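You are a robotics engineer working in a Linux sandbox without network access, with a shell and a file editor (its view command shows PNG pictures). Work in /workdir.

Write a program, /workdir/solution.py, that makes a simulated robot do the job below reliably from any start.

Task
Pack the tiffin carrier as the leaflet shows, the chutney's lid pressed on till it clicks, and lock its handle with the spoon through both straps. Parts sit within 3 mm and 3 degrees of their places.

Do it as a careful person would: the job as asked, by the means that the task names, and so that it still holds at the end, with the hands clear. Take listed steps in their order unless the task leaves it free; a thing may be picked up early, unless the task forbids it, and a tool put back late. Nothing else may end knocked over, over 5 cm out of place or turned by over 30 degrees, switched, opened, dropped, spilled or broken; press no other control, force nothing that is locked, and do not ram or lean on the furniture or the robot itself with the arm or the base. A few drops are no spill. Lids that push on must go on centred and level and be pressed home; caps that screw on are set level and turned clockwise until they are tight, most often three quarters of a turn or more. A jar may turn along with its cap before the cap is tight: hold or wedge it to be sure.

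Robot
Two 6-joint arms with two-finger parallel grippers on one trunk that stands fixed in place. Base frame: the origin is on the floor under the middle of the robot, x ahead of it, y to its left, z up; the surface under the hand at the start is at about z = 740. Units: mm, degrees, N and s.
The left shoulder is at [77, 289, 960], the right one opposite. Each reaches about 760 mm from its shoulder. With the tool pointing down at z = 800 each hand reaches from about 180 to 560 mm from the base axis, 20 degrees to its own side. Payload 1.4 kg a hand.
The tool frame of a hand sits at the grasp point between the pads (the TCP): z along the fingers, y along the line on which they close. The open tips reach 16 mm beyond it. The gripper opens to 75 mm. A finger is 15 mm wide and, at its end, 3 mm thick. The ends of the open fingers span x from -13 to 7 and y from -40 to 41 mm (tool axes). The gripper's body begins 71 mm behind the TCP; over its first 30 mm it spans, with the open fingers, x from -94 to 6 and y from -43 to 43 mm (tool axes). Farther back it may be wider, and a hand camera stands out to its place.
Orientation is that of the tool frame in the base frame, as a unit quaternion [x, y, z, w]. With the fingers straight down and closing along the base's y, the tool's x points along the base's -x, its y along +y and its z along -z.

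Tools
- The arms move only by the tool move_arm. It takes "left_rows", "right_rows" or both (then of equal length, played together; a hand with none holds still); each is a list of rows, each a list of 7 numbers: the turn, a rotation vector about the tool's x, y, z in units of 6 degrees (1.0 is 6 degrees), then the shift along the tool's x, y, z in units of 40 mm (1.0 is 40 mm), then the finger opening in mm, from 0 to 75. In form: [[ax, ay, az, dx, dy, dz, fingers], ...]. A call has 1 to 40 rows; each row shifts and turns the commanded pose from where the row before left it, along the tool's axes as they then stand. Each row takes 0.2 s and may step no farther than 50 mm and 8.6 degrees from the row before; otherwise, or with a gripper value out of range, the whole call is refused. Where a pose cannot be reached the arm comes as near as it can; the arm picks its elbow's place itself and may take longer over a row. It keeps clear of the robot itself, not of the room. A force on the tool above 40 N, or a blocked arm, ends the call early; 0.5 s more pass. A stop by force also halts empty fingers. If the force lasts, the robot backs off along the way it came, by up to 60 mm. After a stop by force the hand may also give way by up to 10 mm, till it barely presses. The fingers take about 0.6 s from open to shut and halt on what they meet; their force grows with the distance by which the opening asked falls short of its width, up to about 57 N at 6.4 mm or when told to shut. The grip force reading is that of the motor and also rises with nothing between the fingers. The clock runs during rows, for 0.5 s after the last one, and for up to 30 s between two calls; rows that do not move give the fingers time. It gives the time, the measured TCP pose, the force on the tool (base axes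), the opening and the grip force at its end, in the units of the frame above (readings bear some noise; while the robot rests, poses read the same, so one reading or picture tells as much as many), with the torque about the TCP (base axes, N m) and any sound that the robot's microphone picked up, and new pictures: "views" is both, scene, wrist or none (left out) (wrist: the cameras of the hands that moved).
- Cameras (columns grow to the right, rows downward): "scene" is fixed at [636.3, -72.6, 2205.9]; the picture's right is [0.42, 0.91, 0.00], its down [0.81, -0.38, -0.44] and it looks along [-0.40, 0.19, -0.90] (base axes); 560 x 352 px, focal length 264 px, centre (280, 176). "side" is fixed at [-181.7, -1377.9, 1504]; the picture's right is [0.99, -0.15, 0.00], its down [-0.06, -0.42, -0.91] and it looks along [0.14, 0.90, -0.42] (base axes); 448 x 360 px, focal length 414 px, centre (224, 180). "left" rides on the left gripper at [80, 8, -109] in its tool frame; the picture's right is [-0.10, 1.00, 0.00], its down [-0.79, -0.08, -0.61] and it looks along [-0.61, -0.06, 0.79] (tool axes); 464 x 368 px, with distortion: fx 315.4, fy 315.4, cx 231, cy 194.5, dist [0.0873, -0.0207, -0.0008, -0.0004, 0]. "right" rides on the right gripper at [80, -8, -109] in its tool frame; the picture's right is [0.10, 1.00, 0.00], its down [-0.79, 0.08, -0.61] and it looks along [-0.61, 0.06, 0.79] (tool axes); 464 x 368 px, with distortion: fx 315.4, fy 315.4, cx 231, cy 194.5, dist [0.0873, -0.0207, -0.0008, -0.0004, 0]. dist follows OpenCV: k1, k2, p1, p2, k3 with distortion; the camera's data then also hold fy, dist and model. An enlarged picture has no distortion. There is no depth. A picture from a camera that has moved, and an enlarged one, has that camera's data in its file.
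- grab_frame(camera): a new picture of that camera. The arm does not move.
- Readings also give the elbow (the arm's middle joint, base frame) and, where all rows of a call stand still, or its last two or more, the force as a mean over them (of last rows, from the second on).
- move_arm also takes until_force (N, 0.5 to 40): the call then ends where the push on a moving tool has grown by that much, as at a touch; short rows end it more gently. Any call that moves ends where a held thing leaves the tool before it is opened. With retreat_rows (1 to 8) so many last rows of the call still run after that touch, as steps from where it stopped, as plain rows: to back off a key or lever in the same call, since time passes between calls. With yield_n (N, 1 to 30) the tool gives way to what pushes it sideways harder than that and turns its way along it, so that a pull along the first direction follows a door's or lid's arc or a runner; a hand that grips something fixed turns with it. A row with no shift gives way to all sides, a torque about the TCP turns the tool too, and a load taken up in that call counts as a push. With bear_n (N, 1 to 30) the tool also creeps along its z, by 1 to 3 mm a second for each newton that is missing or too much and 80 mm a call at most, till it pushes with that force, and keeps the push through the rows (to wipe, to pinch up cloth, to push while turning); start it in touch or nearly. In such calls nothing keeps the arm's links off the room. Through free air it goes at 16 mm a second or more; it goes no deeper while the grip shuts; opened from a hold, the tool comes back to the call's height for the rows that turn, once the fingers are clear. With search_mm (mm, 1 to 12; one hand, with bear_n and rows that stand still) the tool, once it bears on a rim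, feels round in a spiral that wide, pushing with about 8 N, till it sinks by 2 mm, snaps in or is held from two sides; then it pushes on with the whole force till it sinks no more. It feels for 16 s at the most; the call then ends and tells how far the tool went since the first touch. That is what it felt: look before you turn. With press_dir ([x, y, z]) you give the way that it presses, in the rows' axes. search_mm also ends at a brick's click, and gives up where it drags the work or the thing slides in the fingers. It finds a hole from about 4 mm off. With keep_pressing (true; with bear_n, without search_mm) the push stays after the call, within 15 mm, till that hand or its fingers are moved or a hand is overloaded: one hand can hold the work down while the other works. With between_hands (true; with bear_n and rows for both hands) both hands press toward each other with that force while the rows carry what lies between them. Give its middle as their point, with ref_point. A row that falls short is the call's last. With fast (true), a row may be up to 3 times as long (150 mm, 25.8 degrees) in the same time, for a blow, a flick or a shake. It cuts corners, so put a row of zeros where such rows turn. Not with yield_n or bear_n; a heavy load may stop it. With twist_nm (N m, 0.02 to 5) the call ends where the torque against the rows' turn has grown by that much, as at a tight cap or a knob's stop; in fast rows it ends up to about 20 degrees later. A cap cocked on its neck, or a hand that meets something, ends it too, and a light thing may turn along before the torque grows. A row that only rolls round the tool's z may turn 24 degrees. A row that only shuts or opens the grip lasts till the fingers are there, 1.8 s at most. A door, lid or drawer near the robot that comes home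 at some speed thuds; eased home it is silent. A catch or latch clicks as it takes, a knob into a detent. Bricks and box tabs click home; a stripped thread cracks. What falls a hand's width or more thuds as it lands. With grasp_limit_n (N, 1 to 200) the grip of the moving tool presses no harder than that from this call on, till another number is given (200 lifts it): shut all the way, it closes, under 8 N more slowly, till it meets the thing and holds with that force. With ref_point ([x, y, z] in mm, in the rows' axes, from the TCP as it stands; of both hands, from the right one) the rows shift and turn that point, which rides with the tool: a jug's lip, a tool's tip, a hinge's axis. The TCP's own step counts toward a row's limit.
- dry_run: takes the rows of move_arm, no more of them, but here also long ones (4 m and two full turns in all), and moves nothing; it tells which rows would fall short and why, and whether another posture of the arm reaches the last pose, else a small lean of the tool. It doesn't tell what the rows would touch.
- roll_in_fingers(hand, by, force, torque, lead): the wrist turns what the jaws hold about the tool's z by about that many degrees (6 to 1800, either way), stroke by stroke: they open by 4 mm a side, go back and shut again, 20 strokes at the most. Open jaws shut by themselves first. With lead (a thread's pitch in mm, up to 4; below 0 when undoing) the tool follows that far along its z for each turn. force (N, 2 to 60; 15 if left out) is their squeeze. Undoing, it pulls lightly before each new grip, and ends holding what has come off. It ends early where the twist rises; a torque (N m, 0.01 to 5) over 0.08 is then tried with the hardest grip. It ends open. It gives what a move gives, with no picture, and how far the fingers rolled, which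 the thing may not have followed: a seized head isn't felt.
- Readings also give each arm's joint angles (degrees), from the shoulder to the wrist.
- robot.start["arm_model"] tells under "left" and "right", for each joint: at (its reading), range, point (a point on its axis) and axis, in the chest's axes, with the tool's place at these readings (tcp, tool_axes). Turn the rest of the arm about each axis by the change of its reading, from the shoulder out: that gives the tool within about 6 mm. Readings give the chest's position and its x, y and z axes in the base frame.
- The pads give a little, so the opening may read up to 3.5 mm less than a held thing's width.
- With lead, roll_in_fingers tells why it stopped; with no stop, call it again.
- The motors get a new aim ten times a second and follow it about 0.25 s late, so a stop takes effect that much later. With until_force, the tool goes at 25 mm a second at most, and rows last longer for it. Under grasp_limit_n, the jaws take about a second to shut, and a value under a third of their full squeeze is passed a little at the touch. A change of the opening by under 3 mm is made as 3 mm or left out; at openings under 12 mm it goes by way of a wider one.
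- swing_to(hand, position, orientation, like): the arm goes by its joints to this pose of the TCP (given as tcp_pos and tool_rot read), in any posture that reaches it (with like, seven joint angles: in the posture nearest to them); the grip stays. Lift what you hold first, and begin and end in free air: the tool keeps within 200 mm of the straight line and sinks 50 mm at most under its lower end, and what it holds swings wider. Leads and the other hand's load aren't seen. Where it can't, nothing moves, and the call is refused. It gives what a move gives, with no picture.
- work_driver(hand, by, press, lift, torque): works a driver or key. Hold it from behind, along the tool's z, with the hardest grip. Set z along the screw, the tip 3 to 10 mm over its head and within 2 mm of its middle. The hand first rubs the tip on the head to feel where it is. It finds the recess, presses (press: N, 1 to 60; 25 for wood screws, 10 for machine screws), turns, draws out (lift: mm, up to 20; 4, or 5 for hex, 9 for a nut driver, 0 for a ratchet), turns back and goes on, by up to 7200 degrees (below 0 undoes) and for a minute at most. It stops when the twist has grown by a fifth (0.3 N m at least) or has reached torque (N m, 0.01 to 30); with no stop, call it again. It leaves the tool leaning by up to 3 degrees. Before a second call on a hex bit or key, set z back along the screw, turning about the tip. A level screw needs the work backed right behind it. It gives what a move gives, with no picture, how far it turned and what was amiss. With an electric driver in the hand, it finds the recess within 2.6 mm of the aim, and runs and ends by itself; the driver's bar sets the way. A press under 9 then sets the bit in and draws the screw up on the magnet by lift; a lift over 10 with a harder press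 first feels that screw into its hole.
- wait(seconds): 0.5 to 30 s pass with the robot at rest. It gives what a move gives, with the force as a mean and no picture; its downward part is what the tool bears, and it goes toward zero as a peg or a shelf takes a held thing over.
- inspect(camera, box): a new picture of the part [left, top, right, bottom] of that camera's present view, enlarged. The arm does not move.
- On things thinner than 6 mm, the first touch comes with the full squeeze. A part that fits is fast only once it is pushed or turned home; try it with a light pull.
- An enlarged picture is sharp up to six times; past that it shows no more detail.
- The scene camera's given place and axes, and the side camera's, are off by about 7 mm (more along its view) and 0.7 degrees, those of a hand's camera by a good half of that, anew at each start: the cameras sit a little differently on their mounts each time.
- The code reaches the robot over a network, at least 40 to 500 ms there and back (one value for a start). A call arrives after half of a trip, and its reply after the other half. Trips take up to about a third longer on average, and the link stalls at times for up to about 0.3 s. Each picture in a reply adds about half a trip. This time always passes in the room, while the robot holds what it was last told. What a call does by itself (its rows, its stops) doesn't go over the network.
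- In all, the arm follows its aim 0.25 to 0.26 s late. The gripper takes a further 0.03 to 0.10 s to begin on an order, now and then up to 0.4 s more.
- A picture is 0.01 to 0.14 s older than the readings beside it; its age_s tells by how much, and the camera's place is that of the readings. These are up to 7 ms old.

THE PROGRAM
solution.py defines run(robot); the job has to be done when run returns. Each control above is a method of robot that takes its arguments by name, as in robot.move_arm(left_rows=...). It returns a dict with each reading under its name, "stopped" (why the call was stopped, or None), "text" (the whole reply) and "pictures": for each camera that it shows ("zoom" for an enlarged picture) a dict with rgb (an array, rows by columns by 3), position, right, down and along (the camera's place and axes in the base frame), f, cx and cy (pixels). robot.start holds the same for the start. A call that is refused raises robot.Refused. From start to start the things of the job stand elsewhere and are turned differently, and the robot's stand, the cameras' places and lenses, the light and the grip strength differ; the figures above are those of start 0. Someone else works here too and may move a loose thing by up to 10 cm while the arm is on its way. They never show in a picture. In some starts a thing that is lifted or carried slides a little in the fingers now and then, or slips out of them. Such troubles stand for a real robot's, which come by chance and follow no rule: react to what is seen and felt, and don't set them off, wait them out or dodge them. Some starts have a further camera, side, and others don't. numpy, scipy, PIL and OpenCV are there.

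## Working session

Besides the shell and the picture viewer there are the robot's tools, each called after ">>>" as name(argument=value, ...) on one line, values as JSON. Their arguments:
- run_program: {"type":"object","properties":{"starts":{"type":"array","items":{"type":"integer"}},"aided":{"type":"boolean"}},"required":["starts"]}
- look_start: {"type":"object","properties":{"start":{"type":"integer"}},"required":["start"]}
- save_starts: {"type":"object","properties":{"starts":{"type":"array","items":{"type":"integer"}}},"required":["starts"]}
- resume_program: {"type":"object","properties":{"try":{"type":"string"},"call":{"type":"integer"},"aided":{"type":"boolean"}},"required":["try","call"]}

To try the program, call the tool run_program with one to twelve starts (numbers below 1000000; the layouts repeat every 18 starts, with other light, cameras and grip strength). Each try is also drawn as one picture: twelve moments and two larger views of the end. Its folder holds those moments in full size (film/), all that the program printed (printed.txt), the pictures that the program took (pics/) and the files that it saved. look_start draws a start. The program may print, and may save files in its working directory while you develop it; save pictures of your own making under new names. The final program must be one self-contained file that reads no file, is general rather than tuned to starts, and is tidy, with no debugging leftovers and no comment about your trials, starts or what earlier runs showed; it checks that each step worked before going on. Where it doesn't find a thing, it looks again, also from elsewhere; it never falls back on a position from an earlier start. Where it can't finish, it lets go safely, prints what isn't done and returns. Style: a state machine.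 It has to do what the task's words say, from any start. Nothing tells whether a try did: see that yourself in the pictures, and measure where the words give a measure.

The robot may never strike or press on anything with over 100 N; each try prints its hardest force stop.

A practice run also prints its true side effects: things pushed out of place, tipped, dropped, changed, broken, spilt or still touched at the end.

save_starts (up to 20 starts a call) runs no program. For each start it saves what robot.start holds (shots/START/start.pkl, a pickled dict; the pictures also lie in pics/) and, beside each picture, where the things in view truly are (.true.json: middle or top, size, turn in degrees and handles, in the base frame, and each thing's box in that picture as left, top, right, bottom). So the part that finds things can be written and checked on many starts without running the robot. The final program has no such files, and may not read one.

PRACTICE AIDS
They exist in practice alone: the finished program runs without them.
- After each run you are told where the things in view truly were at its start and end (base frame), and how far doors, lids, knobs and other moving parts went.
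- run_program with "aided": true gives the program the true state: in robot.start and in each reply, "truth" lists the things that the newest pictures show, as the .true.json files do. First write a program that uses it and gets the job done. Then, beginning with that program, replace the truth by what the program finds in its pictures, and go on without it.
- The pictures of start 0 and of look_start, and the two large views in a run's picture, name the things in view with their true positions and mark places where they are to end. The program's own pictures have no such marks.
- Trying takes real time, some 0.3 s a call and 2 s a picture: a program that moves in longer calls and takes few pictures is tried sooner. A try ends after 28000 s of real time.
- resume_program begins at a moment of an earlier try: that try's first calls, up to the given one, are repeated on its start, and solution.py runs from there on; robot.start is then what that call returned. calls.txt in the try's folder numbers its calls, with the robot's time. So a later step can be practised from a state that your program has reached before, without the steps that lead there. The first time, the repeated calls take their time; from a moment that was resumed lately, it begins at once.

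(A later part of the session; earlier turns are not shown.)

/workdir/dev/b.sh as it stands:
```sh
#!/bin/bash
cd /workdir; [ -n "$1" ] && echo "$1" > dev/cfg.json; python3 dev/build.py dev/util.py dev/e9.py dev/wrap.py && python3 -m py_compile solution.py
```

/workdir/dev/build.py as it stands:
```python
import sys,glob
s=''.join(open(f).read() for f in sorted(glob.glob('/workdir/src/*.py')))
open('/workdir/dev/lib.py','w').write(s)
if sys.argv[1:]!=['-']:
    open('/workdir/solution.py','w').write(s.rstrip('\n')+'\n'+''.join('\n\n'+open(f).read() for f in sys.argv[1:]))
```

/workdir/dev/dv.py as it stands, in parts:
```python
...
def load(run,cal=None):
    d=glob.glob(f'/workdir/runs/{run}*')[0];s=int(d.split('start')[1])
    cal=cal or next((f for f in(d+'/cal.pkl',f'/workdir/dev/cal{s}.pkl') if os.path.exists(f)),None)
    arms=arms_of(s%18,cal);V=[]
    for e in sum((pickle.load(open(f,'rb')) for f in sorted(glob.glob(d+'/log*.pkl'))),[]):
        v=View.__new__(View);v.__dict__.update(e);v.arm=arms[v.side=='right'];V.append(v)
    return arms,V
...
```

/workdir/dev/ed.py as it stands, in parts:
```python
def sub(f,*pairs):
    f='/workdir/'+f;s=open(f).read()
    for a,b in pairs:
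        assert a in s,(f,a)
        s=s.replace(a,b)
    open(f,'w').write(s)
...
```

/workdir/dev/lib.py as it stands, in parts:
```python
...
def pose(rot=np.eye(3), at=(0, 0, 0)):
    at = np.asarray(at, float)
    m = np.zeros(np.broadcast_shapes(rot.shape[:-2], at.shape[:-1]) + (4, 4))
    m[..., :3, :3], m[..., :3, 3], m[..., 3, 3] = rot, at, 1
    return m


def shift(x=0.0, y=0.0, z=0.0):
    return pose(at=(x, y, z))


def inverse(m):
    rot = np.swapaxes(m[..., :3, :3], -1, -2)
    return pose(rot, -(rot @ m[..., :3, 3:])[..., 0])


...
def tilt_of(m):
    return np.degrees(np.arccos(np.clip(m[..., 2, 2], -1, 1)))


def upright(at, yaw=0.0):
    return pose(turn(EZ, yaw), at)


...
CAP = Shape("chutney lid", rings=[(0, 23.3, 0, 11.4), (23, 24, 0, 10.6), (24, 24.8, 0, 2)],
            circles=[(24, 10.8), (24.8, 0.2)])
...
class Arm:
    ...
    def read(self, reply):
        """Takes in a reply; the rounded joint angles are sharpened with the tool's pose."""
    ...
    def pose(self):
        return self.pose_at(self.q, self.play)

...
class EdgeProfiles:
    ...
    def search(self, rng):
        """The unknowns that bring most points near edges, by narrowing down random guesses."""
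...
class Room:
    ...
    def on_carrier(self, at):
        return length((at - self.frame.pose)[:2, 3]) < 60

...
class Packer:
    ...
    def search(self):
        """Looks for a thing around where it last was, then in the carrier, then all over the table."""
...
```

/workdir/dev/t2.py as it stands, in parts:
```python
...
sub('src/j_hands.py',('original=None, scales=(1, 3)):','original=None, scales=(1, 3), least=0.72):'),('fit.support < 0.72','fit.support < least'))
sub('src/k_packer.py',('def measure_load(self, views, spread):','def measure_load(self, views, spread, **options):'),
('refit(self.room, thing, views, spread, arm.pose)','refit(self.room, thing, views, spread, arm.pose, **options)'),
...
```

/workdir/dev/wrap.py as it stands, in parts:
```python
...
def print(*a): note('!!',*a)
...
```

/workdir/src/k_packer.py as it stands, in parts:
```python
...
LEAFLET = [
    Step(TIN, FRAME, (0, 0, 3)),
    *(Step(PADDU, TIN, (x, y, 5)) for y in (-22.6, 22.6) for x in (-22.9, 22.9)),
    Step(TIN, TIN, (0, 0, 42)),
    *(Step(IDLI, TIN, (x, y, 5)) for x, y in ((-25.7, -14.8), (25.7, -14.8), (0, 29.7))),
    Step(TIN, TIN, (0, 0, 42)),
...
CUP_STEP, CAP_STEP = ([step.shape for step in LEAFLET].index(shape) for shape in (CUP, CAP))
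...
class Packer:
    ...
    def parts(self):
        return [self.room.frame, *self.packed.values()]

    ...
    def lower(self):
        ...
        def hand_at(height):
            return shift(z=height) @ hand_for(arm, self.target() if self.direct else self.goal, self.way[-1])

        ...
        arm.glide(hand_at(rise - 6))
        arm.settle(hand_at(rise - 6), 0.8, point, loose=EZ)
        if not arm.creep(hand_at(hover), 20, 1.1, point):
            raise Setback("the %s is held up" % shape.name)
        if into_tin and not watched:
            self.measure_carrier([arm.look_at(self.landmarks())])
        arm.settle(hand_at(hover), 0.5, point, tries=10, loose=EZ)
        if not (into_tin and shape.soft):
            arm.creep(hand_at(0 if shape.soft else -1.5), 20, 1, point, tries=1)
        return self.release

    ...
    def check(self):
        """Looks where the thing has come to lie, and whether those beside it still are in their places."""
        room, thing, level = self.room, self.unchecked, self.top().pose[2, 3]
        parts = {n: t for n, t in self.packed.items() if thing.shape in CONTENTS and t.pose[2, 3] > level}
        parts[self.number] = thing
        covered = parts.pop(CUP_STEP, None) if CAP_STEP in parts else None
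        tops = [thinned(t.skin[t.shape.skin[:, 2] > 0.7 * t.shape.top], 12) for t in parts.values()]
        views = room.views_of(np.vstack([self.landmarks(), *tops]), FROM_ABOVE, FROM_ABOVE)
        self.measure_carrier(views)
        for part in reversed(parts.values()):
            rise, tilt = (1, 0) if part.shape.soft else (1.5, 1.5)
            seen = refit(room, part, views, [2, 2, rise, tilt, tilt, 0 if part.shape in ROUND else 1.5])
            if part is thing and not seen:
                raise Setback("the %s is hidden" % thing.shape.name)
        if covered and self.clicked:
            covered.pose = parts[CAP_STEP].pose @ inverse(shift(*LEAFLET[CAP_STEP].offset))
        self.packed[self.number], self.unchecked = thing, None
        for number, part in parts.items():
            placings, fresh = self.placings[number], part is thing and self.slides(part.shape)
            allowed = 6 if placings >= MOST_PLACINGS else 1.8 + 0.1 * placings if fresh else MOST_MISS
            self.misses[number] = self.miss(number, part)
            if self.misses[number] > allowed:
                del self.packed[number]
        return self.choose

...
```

```bash
cd /workdir && python3 - <<'EOF'
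import sys; sys.path.insert(0,'dev')
from ed import *
sub('src/k_packer.py',("""        covered = parts.pop(CUP_STEP, None) if CAP_STEP in parts else None
""","""        covered = any(t.shape is CAP and room.on_carrier(t.pose) for t in room.things) and parts.pop(CUP_STEP, None)
"""),
("""        if covered and self.clicked:
            covered.pose = parts[CAP_STEP].pose @ inverse(shift(*LEAFLET[CAP_STEP].offset))
""","""        if covered and CAP_STEP in parts:
            under = parts[CAP_STEP].pose @ inverse(shift(*LEAFLET[CAP_STEP].offset))
            if self.clicked or tilt_of(under) < 4 and (under - covered.pose)[2, 3] < 4:
                covered.pose = upright([*under[:2, 3], covered.pose[2, 3]])
"""),
("hand_at(0 if shape.soft else -1.5)","hand_at(0 if shape.soft or shape is CAP else -1.5)"))
EOF
dev/b.sh '{"resume":["063_start129",936],"setbacks":5}'
```

```text
(no output)
```

>>> resume_program(try="063_start129", call=936)

```text
start 129: the program ran to its end; ended at 2722 s after 381 calls; force stops 0; side effects: none; picture: runs/064_start129/film.png
truly, at the start (base frame, mm): carrier frame middle [479.0, -61.0, 824.0], turned -101.0 degrees; tiffin tin middle [347.0, 101.0, 763.0], turned 86.0 degrees; tiffin tin middle [327.0, 259.0, 763.0], turned 80.0 degrees; tiffin tin middle [497.0, 311.0, 763.0], turned 102.0 degrees; shallow tiffin lid middle [502.0, 133.0, 748.0], turned 83.0 degrees; fried paddu dumpling middle [377.0, -216.0, 757.0], turned -18.0 degrees; fried paddu dumpling middle [376.0, -307.0, 757.0], turned -94.0 degrees; fried paddu dumpling middle [314.0, -379.0, 757.0], turned -13.0 degrees; fried paddu dumpling middle [394.0, -446.0, 753.0], turned 131.0 degrees; small idli middle [361.0, -111.0, 750.0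], turned 1.0 degrees; small idli middle [394.0, -382.0, 754.0], turned 98.0 degrees; small idli middle [515.0, -196.0, 754.0], turned 161.0 degrees; boondi laddu middle [593.0, -414.0, 755.0], turned -156.0 degrees; boondi laddu middle [516.0, -405.0, 759.0], turned 54.0 degrees; chutney cup middle [321.0, -33.0, 754.0], turned -24.0 degrees; carrier handle middle [662.0, 200.0, 763.0], turned -86.0 degrees
truly, at the end (base frame, mm): carrier frame middle [479.0, -61.0, 824.0], turned -101.0 degrees; tiffin tin middle [480.0, -61.0, 767.0], turned 76.0 degrees; tiffin tin middle [480.0, -61.0, 809.0], turned -44.0 degrees; tiffin tin middle [480.0, -62.0, 851.0], turned 48.0 degrees; shallow tiffin lid middle [479.0, -63.0, 879.0], turned 79.0 degrees; fried paddu dumpling middle [497.0, -88.0, 761.0], turned -24.0 degrees; fried paddu dumpling middle [454.0, -80.0, 761.0], turned -5.0 degrees; fried paddu dumpling middle [462.0, -33.0, 761.0], turned -3.0 degrees; fried paddu dumpling middle [507.0, -42.0, 761.0], turned -167.0 degrees; small idli middle [471.0, -34.0, 800.0], turned 41.0 degrees; small idli middle [462.0, -83.0, 800.0], turned -108.0 degrees; small idli middle [510.0, -66.0, 800.0], turned 139.0 degrees; boondi laddu middle [461.0, -33.0, 847.0], turned -36.0 degrees; boondi laddu middle [453.0, -79.0, 847.0], turned 15.0 degrees; chutney cup middle [497.0, -64.0, 846.0], turned -72.0 degrees; carrier handle middle [480.0, -61.0, 911.0], turned -101.0 degrees
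```

```bash
cd /workdir/runs; grep '==\|!!' 064_start129/trace.txt | cut -c1-100
```

```text
938 == NUDGE 12 laddu r 19,10,-5 19,10,-5 m-7.2 
964 == PLACED [-0.6 0.1 0.3] t0.0 
965 == MOVE 13 chutney lid r 5,24,0 -10,40,0 m-6.3 
1012 == PLACED [-0.6 0.1 1.3] t1.8 
1025 !! move_arm None ['heard: snap']
1033 !! OFF [0.7 4.7 -0.5] t1.4 
1034 == NUDGE 13 chutney lid r 9,19,-1 9,19,-1 m-4.2 
1055 !! OFF [-2 -0.7 -0.2] t1.6 
1056 == NUDGE 13 chutney lid r 19,19,-1 19,19,-1 m-4.2 
1077 == PLACED [0.5 -1 -0.6] t0.8 
1078 == MOVE 14 lid l 80,-15,0 75,-15,0 m-1.6 
1129 == PLACED [1.2 0.7 0.4] t0.4 
1131 == MOVE 15 handle l -85,15,30 -101,15,30 m-0.6 
1188 == PLACED [0 1.5 1.1] t0.1 
1190 == MOVE 16 spoon r 91,0,-24 90,0,-24 m-6.2 RELAY
1232 == MOVE 16 spoon r 90,-1,0 79,0,0 m-0.3 
1315 == PLACED [-0.7 -1.2 1.] t0.4 
1317 !! The carrier is packed and locked.
```

```bash
cd /workdir/runs && python3 - <<'EOF'
import glob,re,pickle,os
from collections import Counter
C=Counter();n=0;S=Counter()
for f in sorted(glob.glob('0[3456]*/trace.txt')):
    L=open(f).read().split('\n');cur='';st=''
    if not L[0].startswith('0 --') or not any('== MOVE 10' in l for l in L): continue
    n+=1;calls=None
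    for l in L:
        if '== MOVE' in l or '== NUDGE' in l: cur=re.search(r'\d+ ([a-z ]+) [lr] ',l[l.index('=='):])[1]
        if ' -- ' in l: st=l.split()[2]
        if 'Setback' in l:
            if 'left the tool' in l or 'slipped' in l:
                C[cur]+=1
                if cur not in('paddu','idli','laddu'):
                    calls=calls or pickle.load(open(os.path.dirname(f)+'/calls.pkl','rb'));r=calls[int(l.split()[0])-1];side=[k for k in r[1] if 'rows' in k][0][:-5]
                    print(f[:-10],cur,st,r[2][side+'_tcp_pos'],L[-2][-30:])
            elif f>'051': S[st+': '+l.split('Setback: ')[1][:50]]+=1
print(n,C)
for k,v in S.most_common(): print(v,k)
EOF
```

```text
045_start47 tin choose [391.9, 235.4, 825.2]  carrier is packed and locked.
046_start37 spoon choose [556.2, -251.4, 803.8]  carrier is packed and locked.
047_start58 handle choose [652.0, 263.4, 841.0]  carrier is packed and locked.
051_start78 lid choose [352.3, 238.3, 799.6]  carrier is packed and locked.
051_start85 tin choose [389.5, 407.2, 823.7] ey lid has slid in the fingers
051_start85 chutney lid sight [412.5, 83.2, 983.0] ey lid has slid in the fingers
056_start94 lid plan [476.8, 257.5, 823.1]  carrier is packed and locked.
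056_start95 spoon plan [566.5, -281.2, 803.1]  carrier is packed and locked.
058_start103 tin plan [337.0, 401.7, 855.5]  carrier is packed and locked.
058_start105 spoon bring [498.5, -151.5, 854.0]  carrier is packed and locked.
063_start135 spoon bring [543.3, -251.1, 917.2]  carrier is packed and locked.
83 Counter({'paddu': 21, 'laddu': 7, 'idli': 6, 'spoon': 4, 'tin': 3, 'lid': 2, 'handle': 1, 'chutney lid': 1})
7 plan: the paddu is not where it was
6 bring: the chutney lid is not where it was
5 search: the chutney cup is not to be seen
4 choose: the laddu is not where it was
3 choose: the paddu is not where it was
3 bring: the spoon has slid in the fingers
3 lower: the idli is held up
3 plan: the idli is not where it was
3 plan: the chutney cup is not where it was
2 lower: no hand can get a view
2 lower: the tin is held up
2 bring: the chutney lid has slid in the fingers
2 plan: the tin is not where it was
2 bring: the handle has slid in the fingers
2 bring: the tin has slid in the fingers
1 check: the chutney cup is not where it was
1 bring: the paddu has slid in the fingers
1 choose: the paddu has moved
1 release: the right arm cannot reach there
1 search: the laddu is not to be seen
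1 lower: the chutney lid is held up
1 lower: the handle is held up
1 plan: the handle is not where it was
1 plan: the paddu has moved
1 lower: the frame is not where it was
```

```bash
cd /workdir && cp -r src dev/src065; dev/b.sh '{"setbacks":14}'
```

```text
(no output)
```

>>> run_program(starts=[137,138,139,140,141,142,143,144,145,146,147,148])

```text
start 137: the program ran to its end; ended at 3540 s after 1392 calls; force stops 0; side effects: none; picture: runs/065_start137/film.png
truly, at the start (base frame, mm): carrier frame middle [500.0, 10.0, 824.0], turned -108.0 degrees; tiffin tin middle [339.0, 142.0, 763.0], turned 89.0 degrees; tiffin tin middle [355.0, 292.0, 763.0], turned 80.0 degrees; tiffin tin middle [512.0, 355.0, 763.0], turned 83.0 degrees; shallow tiffin lid middle [550.0, 193.0, 748.0], turned 108.0 degrees; fried paddu dumpling middle [323.0, -156.0, 757.0], turned -84.0 degrees; fried paddu dumpling middle [323.0, -236.0, 757.0], turned -47.0 degrees; fried paddu dumpling middle [324.0, -316.0, 757.0], turned -10.0 degrees; fried paddu dumpling middle [504.0, -356.0, 757.0], turned -35.0 degrees; small idli middle [472.0, -132.0, 754.0], turned -61.0 degrees; small idli middle [417.0, -336.0, 754.0], turned -125.0 degrees; small idli middle [634.0, -354.0, 750.0], turned 63.0 degrees; boondi laddu middle [483.0, -235.0, 759.0], turned 175.0 degrees; boondi laddu middle [365.0, -67.0, 756.0], turned -62.0 degrees; chutney cup middle [294.0, 25.0, 754.0], turned 84.0 degrees; carrier handle middle [727.0, 256.0, 763.0], turned 6.0 degrees
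truly, at the end (base frame, mm): carrier frame middle [499.0, 9.0, 824.0], turned -107.0 degrees; tiffin tin middle [499.0, 10.0, 809.0], turned -18.0 degrees; tiffin tin middle [498.0, 10.0, 767.0], turned -60.0 degrees; tiffin tin middle [499.0, 9.0, 851.0], turned 13.0 degrees; shallow tiffin lid middle [498.0, 10.0, 878.0], turned 107.0 degrees; fried paddu dumpling middle [470.0, -7.0, 761.0], turned -121.0 degrees; fried paddu dumpling middle [482.0, 39.0, 761.0], turned -73.0 degrees; fried paddu dumpling middle [512.0, -19.0, 761.0], turned -175.0 degrees; fried paddu dumpling middle [525.0, 26.0, 761.0], turned 23.0 degrees; small idli middle [477.0, -11.0, 800.0], turned -148.0 degrees; small idli middle [492.0, 38.0, 800.0], turned -3.0 degrees; small idli middle [528.0, 1.0, 800.0], turned 55.0 degrees; boondi laddu middle [483.0, 40.0, 847.0], turned -63.0 degrees; boondi laddu middle [468.0, -6.0, 848.0], turned 65.0 degrees; chutney cup middle [516.0, 3.0, 846.0], turned 148.0 degrees; carrier handle middle [500.0, 9.0, 910.0], turned 73.0 degrees

start 138: the program ran to its end; ended at 4086 s after 1841 calls; force stops 0; side effects: none; picture: runs/065_start138/film.png
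truly, at the start (base frame, mm): carrier frame middle [490.0, 10.0, 824.0], turned -77.0 degrees; tiffin tin middle [360.0, 174.0, 763.0], turned 84.0 degrees; tiffin tin middle [340.0, 334.0, 763.0], turned 94.0 degrees; tiffin tin middle [540.0, 418.0, 763.0], turned -31.0 degrees; shallow tiffin lid middle [556.0, 171.0, 748.0], turned -81.0 degrees; fried paddu dumpling middle [352.0, -145.0, 757.0], turned -96.0 degrees; fried paddu dumpling middle [508.0, -128.0, 757.0], turned -81.0 degrees; fried paddu dumpling middle [366.0, -222.0, 757.0], turned -103.0 degrees; fried paddu dumpling middle [430.0, -161.0, 757.0], turned 15.0 degrees; small idli middle [514.0, -396.0, 753.0], turned 135.0 degrees; small idli middle [431.0, -288.0, 754.0], turned -6.0 degrees; small idli middle [501.0, -233.0, 754.0], turned -83.0 degrees; boondi laddu middle [667.0, -255.0, 755.0], turned 119.0 degrees; boondi laddu middle [723.0, -325.0, 755.0], turned 136.0 degrees; chutney cup middle [355.0, 50.0, 754.0], turned 86.0 degrees; carrier handle middle [666.0, 33.0, 763.0], turned 86.0 degrees
truly, at the end (base frame, mm): carrier frame middle [490.0, 10.0, 824.0], turned -77.0 degrees; tiffin tin middle [490.0, 9.0, 767.0], turned 18.0 degrees; tiffin tin middle [490.0, 9.0, 809.0], turned -29.0 degrees; tiffin tin middle [490.0, 8.0, 851.0], turned -92.0 degrees; shallow tiffin lid middle [490.0, 8.0, 878.0], turned -73.0 degrees; fried paddu dumpling middle [475.0, -18.0, 761.0], turned -104.0 degrees; fried paddu dumpling middle [517.0, -8.0, 761.0], turned -148.0 degrees; fried paddu dumpling middle [463.0, 26.0, 761.0], turned -71.0 degrees; fried paddu dumpling middle [507.0, 37.0, 761.0], turned 68.0 degrees; small idli middle [518.0, 17.0, 800.0], turned 167.0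 degrees; small idli middle [469.0, 31.0, 800.0], turned -94.0 degrees; small idli middle [480.0, -19.0, 800.0], turned -146.0 degrees; boondi laddu middle [461.0, 26.0, 848.0], turned -28.0 degrees; boondi laddu middle [472.0, -20.0, 848.0], turned 128.0 degrees; chutney cup middle [507.0, 14.0, 846.0], turned 44.0 degrees; carrier handle middle [490.0, 12.0, 910.0], turned 103.0 degrees

start 139: the program ran to its end; ended at 2666 s after 1207 calls; force stops 0; side effects: none; picture: runs/065_start139/film.png
truly, at the start (base frame, mm): carrier frame middle [446.0, 111.0, 824.0], turned -111.0 degrees; tiffin tin middle [271.0, 256.0, 763.0], turned 91.0 degrees; tiffin tin middle [276.0, 402.0, 763.0], turned 95.0 degrees; tiffin tin middle [444.0, 423.0, 763.0], turned 97.0 degrees; shallow tiffin lid middle [437.0, 273.0, 748.0], turned 87.0 degrees; fried paddu dumpling middle [296.0, -102.0, 757.0], turned 91.0 degrees; fried paddu dumpling middle [297.0, -179.0, 757.0], turned -119.0 degrees; fried paddu dumpling middle [314.0, -256.0, 757.0], turned -91.0 degrees; fried paddu dumpling middle [380.0, -23.0, 757.0], turned -146.0 degrees; small idli middle [575.0, -272.0, 750.0], turned 57.0 degrees; small idli middle [390.0, -251.0, 754.0], turned 56.0 degrees; small idli middle [584.0, 183.0, 750.0], turned 91.0 degrees; boondi laddu middle [451.0, -149.0, 759.0], turned 174.0 degrees; boondi laddu middle [476.0, -297.0, 755.0], turned -179.0 degrees; chutney cup middle [297.0, 154.0, 754.0], turned 80.0 degrees; carrier handle middle [638.0, 393.0, 763.0], turned 60.0 degrees
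truly, at the end (base frame, mm): carrier frame middle [446.0, 111.0, 824.0], turned -111.0 degrees; tiffin tin middle [446.0, 112.0, 851.0], turned -50.0 degrees; tiffin tin middle [446.0, 110.0, 809.0], turned -95.0 degrees; tiffin tin middle [446.0, 111.0, 767.0], turned 14.0 degrees; shallow tiffin lid middle [446.0, 113.0, 879.0], turned 120.0 degrees; fried paddu dumpling middle [417.0, 97.0, 761.0], turned 56.0 degrees; fried paddu dumpling middle [477.0, 124.0, 761.0], turned 26.0 degrees; fried paddu dumpling middle [460.0, 81.0, 761.0], turned -160.0 degrees; small idli middle [473.0, 98.0, 800.0], turned -93.0 degrees; small idli middle [442.0, 139.0, 800.0], turned -59.0 degrees; small idli middle [424.0, 92.0, 800.0], turned 5.0 degrees; boondi laddu middle [432.0, 142.0, 847.0], turned -78.0 degrees; boondi laddu middle [416.0, 97.0, 847.0], turned -171.0 degrees; chutney cup middle [464.0, 106.0, 846.0], turned 160.0 degrees; carrier handle middle [448.0, 111.0, 911.0], turned 69.0 degrees; long locking spoon middle [440.0, 97.0, 890.0], turned -111.0 degrees

start 140: the program ran to its end; ended at 2470 s after 1107 calls; force stops 0; side effects: none; picture: runs/065_start140/film.png
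truly, at the start (base frame, mm): carrier frame middle [413.0, 13.0, 824.0], turned -29.0 degrees; tiffin tin middle [298.0, 207.0, 763.0], turned 102.0 degrees; tiffin tin middle [352.0, 429.0, 763.0], turned -118.0 degrees; tiffin tin middle [637.0, 369.0, 763.0], turned 122.0 degrees; shallow tiffin lid middle [465.0, 207.0, 748.0], turned -15.0 degrees; fried paddu dumpling middle [296.0, -115.0, 757.0], turned -87.0 degrees; fried paddu dumpling middle [383.0, -311.0, 757.0], turned -175.0 degrees; fried paddu dumpling middle [307.0, -298.0, 757.0], turned -82.0 degrees; fried paddu dumpling middle [376.0, -118.0, 757.0], turned 24.0 degrees; small idli middle [372.0, -198.0, 754.0], turned 61.0 degrees; small idli middle [566.0, -302.0, 750.0], turned 26.0 degrees; small idli middle [456.0, -121.0, 754.0], turned 135.0 degrees; boondi laddu middle [452.0, -201.0, 759.0], turned 172.0 degrees; boondi laddu middle [442.0, -328.0, 759.0], turned 75.0 degrees; chutney cup middle [261.0, 71.0, 754.0], turned 86.0 degrees; carrier handle middle [607.0, 94.0, 763.0], turned 93.0 degrees
truly, at the end (base frame, mm): carrier frame middle [413.0, 13.0, 824.0], turned -29.0 degrees; tiffin tin middle [414.0, 13.0, 767.0], turned 148.0 degrees; tiffin tin middle [415.0, 13.0, 809.0], turned 128.0 degrees; tiffin tin middle [414.0, 13.0, 851.0], turned 72.0 degrees; shallow tiffin lid middle [414.0, 12.0, 878.0], turned -55.0 degrees; fried paddu dumpling middle [383.0, 3.0, 761.0], turned -46.0 degrees; fried paddu dumpling middle [425.0, -18.0, 761.0], turned -154.0 degrees; fried paddu dumpling middle [445.0, 22.0, 761.0], turned 17.0 degrees; fried paddu dumpling middle [404.0, 44.0, 761.0], turned 75.0 degrees; small idli middle [399.0, 38.0, 800.0], turned -82.0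 degrees; small idli middle [443.0, 14.0, 800.0], turned 48.0 degrees; small idli middle [400.0, -12.0, 800.0], turned -93.0 degrees; boondi laddu middle [446.0, 24.0, 847.0], turned 125.0 degrees; boondi laddu middle [404.0, 46.0, 847.0], turned 133.0 degrees; chutney cup middle [404.0, -4.0, 846.0], turned -112.0 degrees; carrier handle middle [414.0, 12.0, 910.0], turned 152.0 degrees

start 141: the program ran to its end; ended at 2460 s after 1062 calls; force stops 0; side effects: none; picture: runs/065_start141/film.png
truly, at the start (base frame, mm): carrier frame middle [386.0, 149.0, 824.0], turned -102.0 degrees; tiffin tin middle [255.0, 318.0, 763.0], turned 99.0 degrees; tiffin tin middle [269.0, 484.0, 763.0], turned 93.0 degrees; tiffin tin middle [441.0, 589.0, 763.0], turned -21.0 degrees; shallow tiffin lid middle [424.0, 348.0, 748.0], turned 96.0 degrees; fried paddu dumpling middle [276.0, 35.0, 757.0], turned 2.0 degrees; fried paddu dumpling middle [269.0, -145.0, 757.0], turned 87.0 degrees; fried paddu dumpling middle [292.0, -250.0, 753.0], turned 139.0 degrees; fried paddu dumpling middle [338.0, 25.0, 757.0], turned 116.0 degrees; small idli middle [259.0, -37.0, 754.0], turned 50.0 degrees; small idli middle [402.0, -195.0, 754.0], turned 23.0 degrees; small idli middle [409.0, 22.0, 754.0], turned 165.0 degrees; boondi laddu middle [418.0, -94.0, 759.0], turned 173.0 degrees; boondi laddu middle [532.0, -214.0, 755.0], turned -155.0 degrees; chutney cup middle [251.0, 195.0, 754.0], turned -133.0 degrees; carrier handle middle [531.0, 321.0, 763.0], turned -96.0 degrees
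truly, at the end (base frame, mm): carrier frame middle [386.0, 149.0, 824.0], turned -102.0 degrees; tiffin tin middle [387.0, 148.0, 809.0], turned -94.0 degrees; tiffin tin middle [388.0, 149.0, 767.0], turned 6.0 degrees; tiffin tin middle [387.0, 147.0, 851.0], turned -45.0 degrees; shallow tiffin lid middle [387.0, 148.0, 879.0], turned -105.0 degrees; boondi laddu middle [367.0, 177.0, 847.0], turned -52.0 degrees; carrier handle middle [387.0, 149.0, 911.0], turned 78.0 degrees; long locking spoon middle [383.0, 133.0, 890.0], turned -103.0 degrees; green chutney lid middle [404.0, 146.0, 857.0], turned -3.0 degrees

start 142: the program ran to its end; ended at 3739 s after 1567 calls; force stops 0; side effects: none; picture: runs/065_start142/film.png
truly, at the start (base frame, mm): carrier frame middle [487.0, 13.0, 824.0], turned -85.0 degrees; tiffin tin middle [320.0, 161.0, 763.0], turned 91.0 degrees; tiffin tin middle [373.0, 374.0, 763.0], turned 73.0 degrees; tiffin tin middle [566.0, 330.0, 763.0], turned -5.0 degrees; shallow tiffin lid middle [503.0, 175.0, 748.0], turned 87.0 degrees; fried paddu dumpling middle [458.0, -91.0, 754.0], turned -92.0 degrees; fried paddu dumpling middle [424.0, -237.0, 757.0], turned -115.0 degrees; fried paddu dumpling middle [513.0, -376.0, 755.0], turned 99.0 degrees; fried paddu dumpling middle [320.0, -315.0, 757.0], turned 31.0 degrees; small idli middle [334.0, -154.0, 754.0], turned 67.0 degrees; small idli middle [390.0, -369.0, 753.0], turned 48.0 degrees; small idli middle [528.0, -142.0, 754.0], turned -5.0 degrees; boondi laddu middle [483.0, -235.0, 759.0], turned 173.0 degrees; boondi laddu middle [683.0, -202.0, 755.0], turned -77.0 degrees; chutney cup middle [324.0, 50.0, 754.0], turned 12.0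 degrees; carrier handle middle [637.0, 94.0, 763.0], turned -113.0 degrees
truly, at the end (base frame, mm): carrier frame middle [487.0, 13.0, 824.0], turned -86.0 degrees; tiffin tin middle [486.0, 11.0, 809.0], turned -15.0 degrees; tiffin tin middle [487.0, 12.0, 767.0], turned -50.0 degrees; tiffin tin middle [486.0, 12.0, 851.0], turned -50.0 degrees; shallow tiffin lid middle [487.0, 13.0, 878.0], turned 70.0 degrees; fried paddu dumpling middle [511.0, -7.0, 761.0], turned 160.0 degrees; fried paddu dumpling middle [466.0, -11.0, 761.0], turned 70.0 degrees; fried paddu dumpling middle [508.0, 38.0, 761.0], turned 173.0 degrees; fried paddu dumpling middle [462.0, 33.0, 761.0], turned 31.0 degrees; small idli middle [471.0, 38.0, 800.0], turned -26.0 degrees; small idli middle [517.0, 14.0, 800.0], turned 116.0 degrees; small idli middle [474.0, -14.0, 800.0], turned -62.0 degrees; boondi laddu middle [461.0, 35.0, 847.0], turned -59.0 degrees; boondi laddu middle [464.0, -14.0, 847.0], turned -39.0 degrees; chutney cup middle [505.0, 14.0, 846.0], turned 81.0 degrees; carrier handle middle [487.0, 14.0, 910.0], turned -86.0 degrees

start 143: the program ran to its end; ended at 2900 s after 1232 calls; force stops 0; side effects: none; picture: runs/065_start143/film.png
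truly, at the start (base frame, mm): carrier frame middle [422.0, 87.0, 824.0], turned -94.0 degrees; tiffin tin middle [266.0, 261.0, 763.0], turned 91.0 degrees; tiffin tin middle [291.0, 405.0, 763.0], turned 91.0 degrees; tiffin tin middle [449.0, 458.0, 763.0], turned 94.0 degrees; shallow tiffin lid middle [461.0, 271.0, 748.0], turned 83.0 degrees; fried paddu dumpling middle [287.0, -29.0, 757.0], turned -131.0 degrees; fried paddu dumpling middle [276.0, -133.0, 757.0], turned -50.0 degrees; fried paddu dumpling middle [273.0, -212.0, 757.0], turned -13.0 degrees; fried paddu dumpling middle [414.0, -281.0, 754.0], turned 71.0 degrees; small idli middle [361.0, -92.0, 754.0], turned 110.0 degrees; small idli middle [488.0, -266.0, 753.0], turned -63.0 degrees; small idli middle [458.0, -36.0, 754.0], turned -90.0 degrees; boondi laddu middle [436.0, -138.0, 759.0], turned 172.0 degrees; boondi laddu middle [642.0, -189.0, 755.0], turned 147.0 degrees; chutney cup middle [559.0, 86.0, 754.0], turned -67.0 degrees; carrier handle middle [581.0, 433.0, 763.0], turned -102.0 degrees
truly, at the end (base frame, mm): carrier frame middle [423.0, 86.0, 824.0], turned -94.0 degrees; tiffin tin middle [425.0, 86.0, 851.0], turned -38.0 degrees; tiffin tin middle [423.0, 86.0, 767.0], turned -104.0 degrees; tiffin tin middle [424.0, 85.0, 809.0], turned 48.0 degrees; shallow tiffin lid middle [424.0, 86.0, 878.0], turned -24.0 degrees; fried paddu dumpling middle [399.0, 66.0, 761.0], turned -65.0 degrees; fried paddu dumpling middle [443.0, 61.0, 761.0], turned 9.0 degrees; fried paddu dumpling middle [447.0, 107.0, 761.0], turned 86.0 degrees; small idli middle [407.0, 61.0, 800.0], turned -59.0 degrees; small idli middle [454.0, 85.0, 800.0], turned -56.0 degrees;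 small idli middle [411.0, 113.0, 800.0], turned 5.0 degrees; boondi laddu middle [398.0, 65.0, 847.0], turned 98.0 degrees; chutney cup middle [441.0, 84.0, 846.0], turned -97.0 degrees; carrier handle middle [423.0, 87.0, 910.0], turned 86.0 degrees; long locking spoon middle [421.0, 71.0, 890.0], turned -94.0 degrees; noodle sieve middle [493.0, 665.0, 746.0], turned 90.0 degrees

start 144: the program ran to its end; ended at 2589 s after 1084 calls; force stops 0; side effects: none; picture: runs/065_start144/film.png
truly, at the start (base frame, mm): carrier frame middle [400.0, 45.0, 824.0], turned -77.0 degrees; tiffin tin middle [242.0, 222.0, 763.0], turned 77.0 degrees; tiffin tin middle [258.0, 403.0, 763.0], turned 105.0 degrees; tiffin tin middle [424.0, 420.0, 763.0], turned 96.0 degrees; shallow tiffin lid middle [396.0, 254.0, 748.0], turned 90.0 degrees; fried paddu dumpling middle [301.0, -208.0, 757.0], turned -8.0 degrees; fried paddu dumpling middle [393.0, -349.0, 753.0], turned -135.0 degrees; fried paddu dumpling middle [550.0, -273.0, 753.0], turned 15.0 degrees; small idli middle [297.0, -79.0, 754.0], turned 14.0 degrees; small idli middle [204.0, -273.0, 754.0], turned 3.0 degrees; small idli middle [391.0, -93.0, 754.0], turned -115.0 degrees; boondi laddu middle [376.0, -195.0, 759.0], turned 169.0 degrees; boondi laddu middle [503.0, -190.0, 755.0], turned 53.0 degrees; chutney cup middle [225.0, 79.0, 754.0], turned 62.0 degrees; carrier handle middle [558.0, 207.0, 763.0], turned 84.0 degrees; long locking spoon middle [572.0, -79.0, 756.0], turned -90.0 degrees
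truly, at the end (base frame, mm): carrier frame middle [400.0, 45.0, 824.0], turned -77.0 degrees; tiffin tin middle [400.0, 44.0, 851.0], turned -50.0 degrees; tiffin tin middle [400.0, 44.0, 767.0], turned 82.0 degrees; tiffin tin middle [399.0, 44.0, 809.0], turned 70.0 degrees; shallow tiffin lid middle [400.0, 45.0, 879.0], turned 10.0 degrees; fried paddu dumpling middle [374.0, 62.0, 761.0], turned -25.0 degrees; fried paddu dumpling middle [416.0, 71.0, 761.0], turned -101.0 degrees; fried paddu dumpling middle [428.0, 27.0, 761.0], turned -15.0 degrees; small idli middle [380.0, 65.0, 800.0], turned -93.0 degrees; small idli middle [392.0, 16.0, 800.0], turned 93.0 degrees; boondi laddu middle [371.0, 61.0, 847.0], turned -162.0 degrees; boondi laddu middle [382.0, 15.0, 847.0], turned -27.0 degrees; chutney cup middle [418.0, 49.0, 846.0], turned 46.0 degrees; carrier handle middle [400.0, 44.0, 911.0], turned 103.0 degrees; long locking spoon middle [402.0, 28.0, 890.0], turned -77.0 degrees; green chutney lid middle [418.0, 49.0, 857.0], turned -176.0 degrees

start 145: the program ran to its end; ended at 2785 s after 1171 calls; force stops 0; side effects: none; picture: runs/065_start145/film.png
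truly, at the start (base frame, mm): carrier frame middle [403.0, 57.0, 824.0], turned -94.0 degrees; tiffin tin middle [276.0, 221.0, 763.0], turned 93.0 degrees; tiffin tin middle [285.0, 391.0, 763.0], turned 83.0 degrees; tiffin tin middle [464.0, 420.0, 763.0], turned -94.0 degrees; shallow tiffin lid middle [511.0, 246.0, 748.0], turned 90.0 degrees; fried paddu dumpling middle [330.0, -106.0, 757.0], turned -128.0 degrees; fried paddu dumpling middle [401.0, -85.0, 757.0], turned -98.0 degrees; fried paddu dumpling middle [279.0, -180.0, 757.0], turned 64.0 degrees; fried paddu dumpling middle [436.0, -346.0, 753.0], turned 21.0 degrees; small idli middle [623.0, -321.0, 750.0], turned 172.0 degrees; small idli middle [359.0, -193.0, 754.0], turned 93.0 degrees; small idli middle [566.0, 130.0, 750.0], turned -108.0 degrees; boondi laddu middle [429.0, -176.0, 759.0], turned 173.0 degrees; boondi laddu middle [304.0, -257.0, 759.0], turned -161.0 degrees; chutney cup middle [236.0, 73.0, 754.0], turned 94.0 degrees; carrier handle middle [644.0, 377.0, 763.0], turned -108.0 degrees
truly, at the end (base frame, mm): carrier frame middle [403.0, 57.0, 824.0], turned -94.0 degrees; tiffin tin middle [403.0, 56.0, 809.0], turned 113.0 degrees; tiffin tin middle [403.0, 56.0, 767.0], turned -34.0 degrees; tiffin tin middle [403.0, 56.0, 851.0], turned -111.0 degrees; shallow tiffin lid middle [402.0, 56.0, 878.0], turned -23.0 degrees; fried paddu dumpling middle [425.0, 33.0, 761.0], turned -133.0 degrees; fried paddu dumpling middle [384.0, 80.0, 761.0], turned -30.0 degrees; fried paddu dumpling middle [379.0, 35.0, 761.0], turned 50.0 degrees; fried paddu dumpling middle [427.0, 78.0, 761.0], turned -47.0 degrees; small idli middle [432.0, 54.0, 800.0], turned 178.0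 degrees; small idli middle [389.0, 82.0, 800.0], turned 124.0 degrees; small idli middle [388.0, 31.0, 800.0], turned -168.0 degrees; boondi laddu middle [378.0, 34.0, 847.0], turned 90.0 degrees; boondi laddu middle [379.0, 82.0, 847.0], turned 23.0 degrees; chutney cup middle [420.0, 54.0, 846.0], turned 179.0 degrees; carrier handle middle [403.0, 56.0, 910.0], turned -95.0 degrees

start 146: the program ran to its end; ended at 2517 s after 1094 calls; force stops 0; side effects: none; picture: runs/065_start146/film.png
truly, at the start (base frame, mm): carrier frame middle [418.0, -36.0, 824.0], turned -81.0 degrees; tiffin tin middle [267.0, 91.0, 763.0], turned 89.0 degrees; tiffin tin middle [321.0, 259.0, 763.0], turned 89.0 degrees; tiffin tin middle [479.0, 343.0, 763.0], turned 102.0 degrees; shallow tiffin lid middle [467.0, 123.0, 748.0], turned 90.0 degrees; fried paddu dumpling middle [272.0, -202.0, 757.0], turned -85.0 degrees; fried paddu dumpling middle [334.0, -188.0, 757.0], turned 9.0 degrees; fried paddu dumpling middle [318.0, -378.0, 757.0], turned -56.0 degrees; fried paddu dumpling middle [554.0, -146.0, 753.0], turned 88.0 degrees; small idli middle [648.0, -335.0, 750.0], turned -122.0 degrees; small idli middle [340.0, -290.0, 754.0], turned -105.0 degrees; small idli middle [467.0, -180.0, 754.0], turned 172.0 degrees; boondi laddu middle [432.0, -282.0, 759.0], turned 174.0 degrees; boondi laddu middle [421.0, -410.0, 759.0], turned 68.0 degrees; chutney cup middle [299.0, -95.0, 754.0], turned 76.0 degrees; carrier handle middle [575.0, 168.0, 763.0], turned -93.0 degrees
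truly, at the end (base frame, mm): carrier frame middle [418.0, -36.0, 824.0], turned -81.0 degrees; tiffin tin middle [417.0, -36.0, 851.0], turned -41.0 degrees; tiffin tin middle [418.0, -36.0, 767.0], turned -36.0 degrees; tiffin tin middle [417.0, -36.0, 809.0], turned 68.0 degrees; shallow tiffin lid middle [416.0, -36.0, 879.0], turned 93.0 degrees; fried paddu dumpling middle [392.0, -18.0, 761.0], turned -25.0 degrees; fried paddu dumpling middle [443.0, -56.0, 761.0], turned 11.0 degrees; small idli middle [448.0, -30.0, 800.0], turned -93.0 degrees; small idli middle [406.0, -63.0, 800.0], turned 165.0 degrees; boondi laddu middle [391.0, -16.0, 847.0], turned 42.0 degrees; boondi laddu middle [398.0, -62.0, 847.0], turned 58.0 degrees; carrier handle middle [418.0, -37.0, 911.0], turned -81.0 degrees; long locking spoon middle [421.0, -52.0, 890.0], turned -82.0 degrees; green chutney lid middle [436.0, -33.0, 857.0], turned 124.0 degrees; noodle sieve middle [493.0, 515.0, 746.0], turned 90.0 degrees; leaf-lined tray middle [352.0, -282.0, 742.0], turned -90.0 degrees

start 147: the program ran to its end; ended at 2666 s after 1245 calls; force stops 0; side effects: none; picture: runs/065_start147/film.png
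truly, at the start (base frame, mm): carrier frame middle [479.0, -61.0, 824.0], turned -101.0 degrees; tiffin tin middle [347.0, 101.0, 763.0], turned 86.0 degrees; tiffin tin middle [327.0, 259.0, 763.0], turned 80.0 degrees; tiffin tin middle [497.0, 311.0, 763.0], turned 102.0 degrees; shallow tiffin lid middle [502.0, 133.0, 748.0], turned 83.0 degrees; fried paddu dumpling middle [377.0, -216.0, 757.0], turned -18.0 degrees; fried paddu dumpling middle [376.0, -307.0, 757.0], turned -94.0 degrees; fried paddu dumpling middle [314.0, -379.0, 757.0], turned -13.0 degrees; fried paddu dumpling middle [394.0, -446.0, 753.0], turned 131.0 degrees; small idli middle [361.0, -111.0, 750.0], turned 1.0 degrees; small idli middle [394.0, -382.0, 754.0], turned 98.0 degrees; small idli middle [515.0, -196.0, 754.0], turned 161.0 degrees; boondi laddu middle [593.0, -414.0, 755.0], turned -156.0 degrees; boondi laddu middle [516.0, -405.0, 759.0], turned 54.0 degrees; chutney cup middle [321.0, -33.0, 754.0], turned -24.0 degrees; carrier handle middle [662.0, 200.0, 763.0], turned -86.0 degrees
truly, at the end (base frame, mm): carrier frame middle [479.0, -61.0, 824.0], turned -101.0 degrees; tiffin tin middle [480.0, -60.0, 767.0], turned 73.0 degrees; tiffin tin middle [480.0, -61.0, 809.0], turned -44.0 degrees; tiffin tin middle [480.0, -62.0, 851.0], turned 48.0 degrees; shallow tiffin lid middle [479.0, -61.0, 879.0], turned 90.0 degrees; fried paddu dumpling middle [453.0, -77.0, 761.0], turned -15.0 degrees; fried paddu dumpling middle [497.0, -88.0, 761.0], turned -21.0 degrees; fried paddu dumpling middle [461.0, -33.0, 761.0], turned 2.0 degrees; fried paddu dumpling middle [507.0, -42.0, 761.0], turned -165.0 degrees; small idli middle [470.0, -33.0, 800.0],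 turned -170.0 degrees; small idli middle [461.0, -82.0, 800.0], turned -109.0 degrees; small idli middle [508.0, -65.0, 800.0], turned 139.0 degrees; boondi laddu middle [462.0, -33.0, 847.0], turned -36.0 degrees; boondi laddu middle [452.0, -81.0, 847.0], turned 13.0 degrees; chutney cup middle [497.0, -64.0, 846.0], turned -76.0 degrees; carrier handle middle [480.0, -60.0, 911.0], turned -101.0 degrees

start 148: the program ran to its end; ended at 2422 s after 1116 calls; force stops 0; side effects: none; picture: runs/065_start148/film.png
truly, at the start (base frame, mm): carrier frame middle [466.0, 66.0, 824.0], turned -92.0 degrees; tiffin tin middle [351.0, 227.0, 763.0], turned 95.0 degrees; tiffin tin middle [341.0, 396.0, 763.0], turned 100.0 degrees; tiffin tin middle [508.0, 407.0, 763.0], turned 79.0 degrees; shallow tiffin lid middle [521.0, 228.0, 748.0], turned 96.0 degrees; fried paddu dumpling middle [340.0, -53.0, 755.0], turned -58.0 degrees; fried paddu dumpling middle [508.0, -262.0, 757.0], turned 59.0 degrees; fried paddu dumpling middle [328.0, -300.0, 757.0], turned -14.0 degrees; fried paddu dumpling middle [412.0, -64.0, 757.0], turned 44.0 degrees; small idli middle [423.0, -252.0, 754.0], turned 85.0 degrees; small idli middle [401.0, -320.0, 754.0], turned -83.0 degrees; small idli middle [487.0, -110.0, 754.0], turned 138.0 degrees; boondi laddu middle [489.0, -190.0, 759.0], turned 175.0 degrees; boondi laddu middle [598.0, -298.0, 755.0], turned 101.0 degrees; chutney cup middle [637.0, 7.0, 754.0], turned 81.0 degrees; carrier handle middle [646.0, 257.0, 763.0], turned 83.0 degrees
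truly, at the end (base frame, mm): carrier frame middle [466.0, 66.0, 824.0], turned -92.0 degrees; tiffin tin middle [467.0, 66.0, 809.0], turned -22.0 degrees; tiffin tin middle [466.0, 66.0, 767.0], turned -52.0 degrees; tiffin tin middle [466.0, 66.0, 851.0], turned 47.0 degrees; shallow tiffin lid middle [467.0, 66.0, 878.0], turned 108.0 degrees; fried paddu dumpling middle [443.0, 44.0, 761.0], turned -77.0 degrees; fried paddu dumpling middle [490.0, 88.0, 761.0], turned 122.0 degrees; fried paddu dumpling middle [488.0, 41.0, 761.0], turned -33.0 degrees; fried paddu dumpling middle [446.0, 89.0, 761.0], turned 122.0 degrees; small idli middle [452.0, 91.0, 800.0], turned -117.0 degrees; small idli middle [451.0, 42.0, 800.0], turned -14.0 degrees; small idli middle [496.0, 64.0, 800.0], turned 176.0 degrees; boondi laddu middle [441.0, 43.0, 847.0], turned 107.0 degrees; boondi laddu middle [443.0, 90.0, 847.0], turned 80.0 degrees; chutney cup middle [485.0, 67.0, 846.0], turned 49.0 degrees; carrier handle middle [467.0, 66.0, 910.0], turned 88.0 degrees
```

```bash
cd /workdir/runs; for s in $(seq 137 148); do echo "## $s $(grep -c OFF 065_start$s/trace.txt)"; grep '!!' 065_start$s/trace.txt | grep -v 'OFF\|move_arm\|is packed and' | sed 's/was stopped: stopped in row//; s/; the c.*//' | cut -c1-110; done
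```

```text
## 137 9
491 !! Setback: the tin is held up
1216 !! Setback: no hand can get a view
## 138 2
383 !! Setback: the tin has slid in the fingers
523 !! Setback: the right arm  6 (right hand): the held thing left the tool
647 !! Setback: the right arm  4 (right hand): the held thing left the tool
847 !! Setback: the right arm  8 (right hand): the held thing left the tool
965 !! Setback: the laddu is not where it was
1183 !! Setback: the left arm  3 (left hand): the held thing left the tool
1370 !! Setback: the spoon is not where it was
1489 !! Setback: the spoon has slid in the fingers
1606 !! Setback: the right arm cannot reach there
## 139 3
127 !! Setback: the tin has slid in the fingers
313 !! Setback: the paddu is not where it was
## 140 2
417 !! Setback: the idli is not where it was
## 141 3
107 !! Setback: the tin is not where it was
## 142 11
1405 !! Setback: no hand can get a view
## 143 5
795 !! Setback: the chutney cup is not where it was
## 144 1
920 !! Setback: no hand can get a view
## 145 4
125 !! Setback: the left arm  11 (left hand): the held thing left the tool
165 !! Setback: the right arm was stopped: out of reach
458 !! Setback: the right arm  7 (right hand): the held thing left the tool
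## 146 0
138 !! Setback: the tin is held up
220 !! Setback: the right arm  9 (right hand): the held thing left the tool
541 !! Setback: the idli is not where it was
1029 !! Setback: the spoon has slid in the fingers
## 147 4
## 148 3
288 !! Setback: the paddu is not where it was
```

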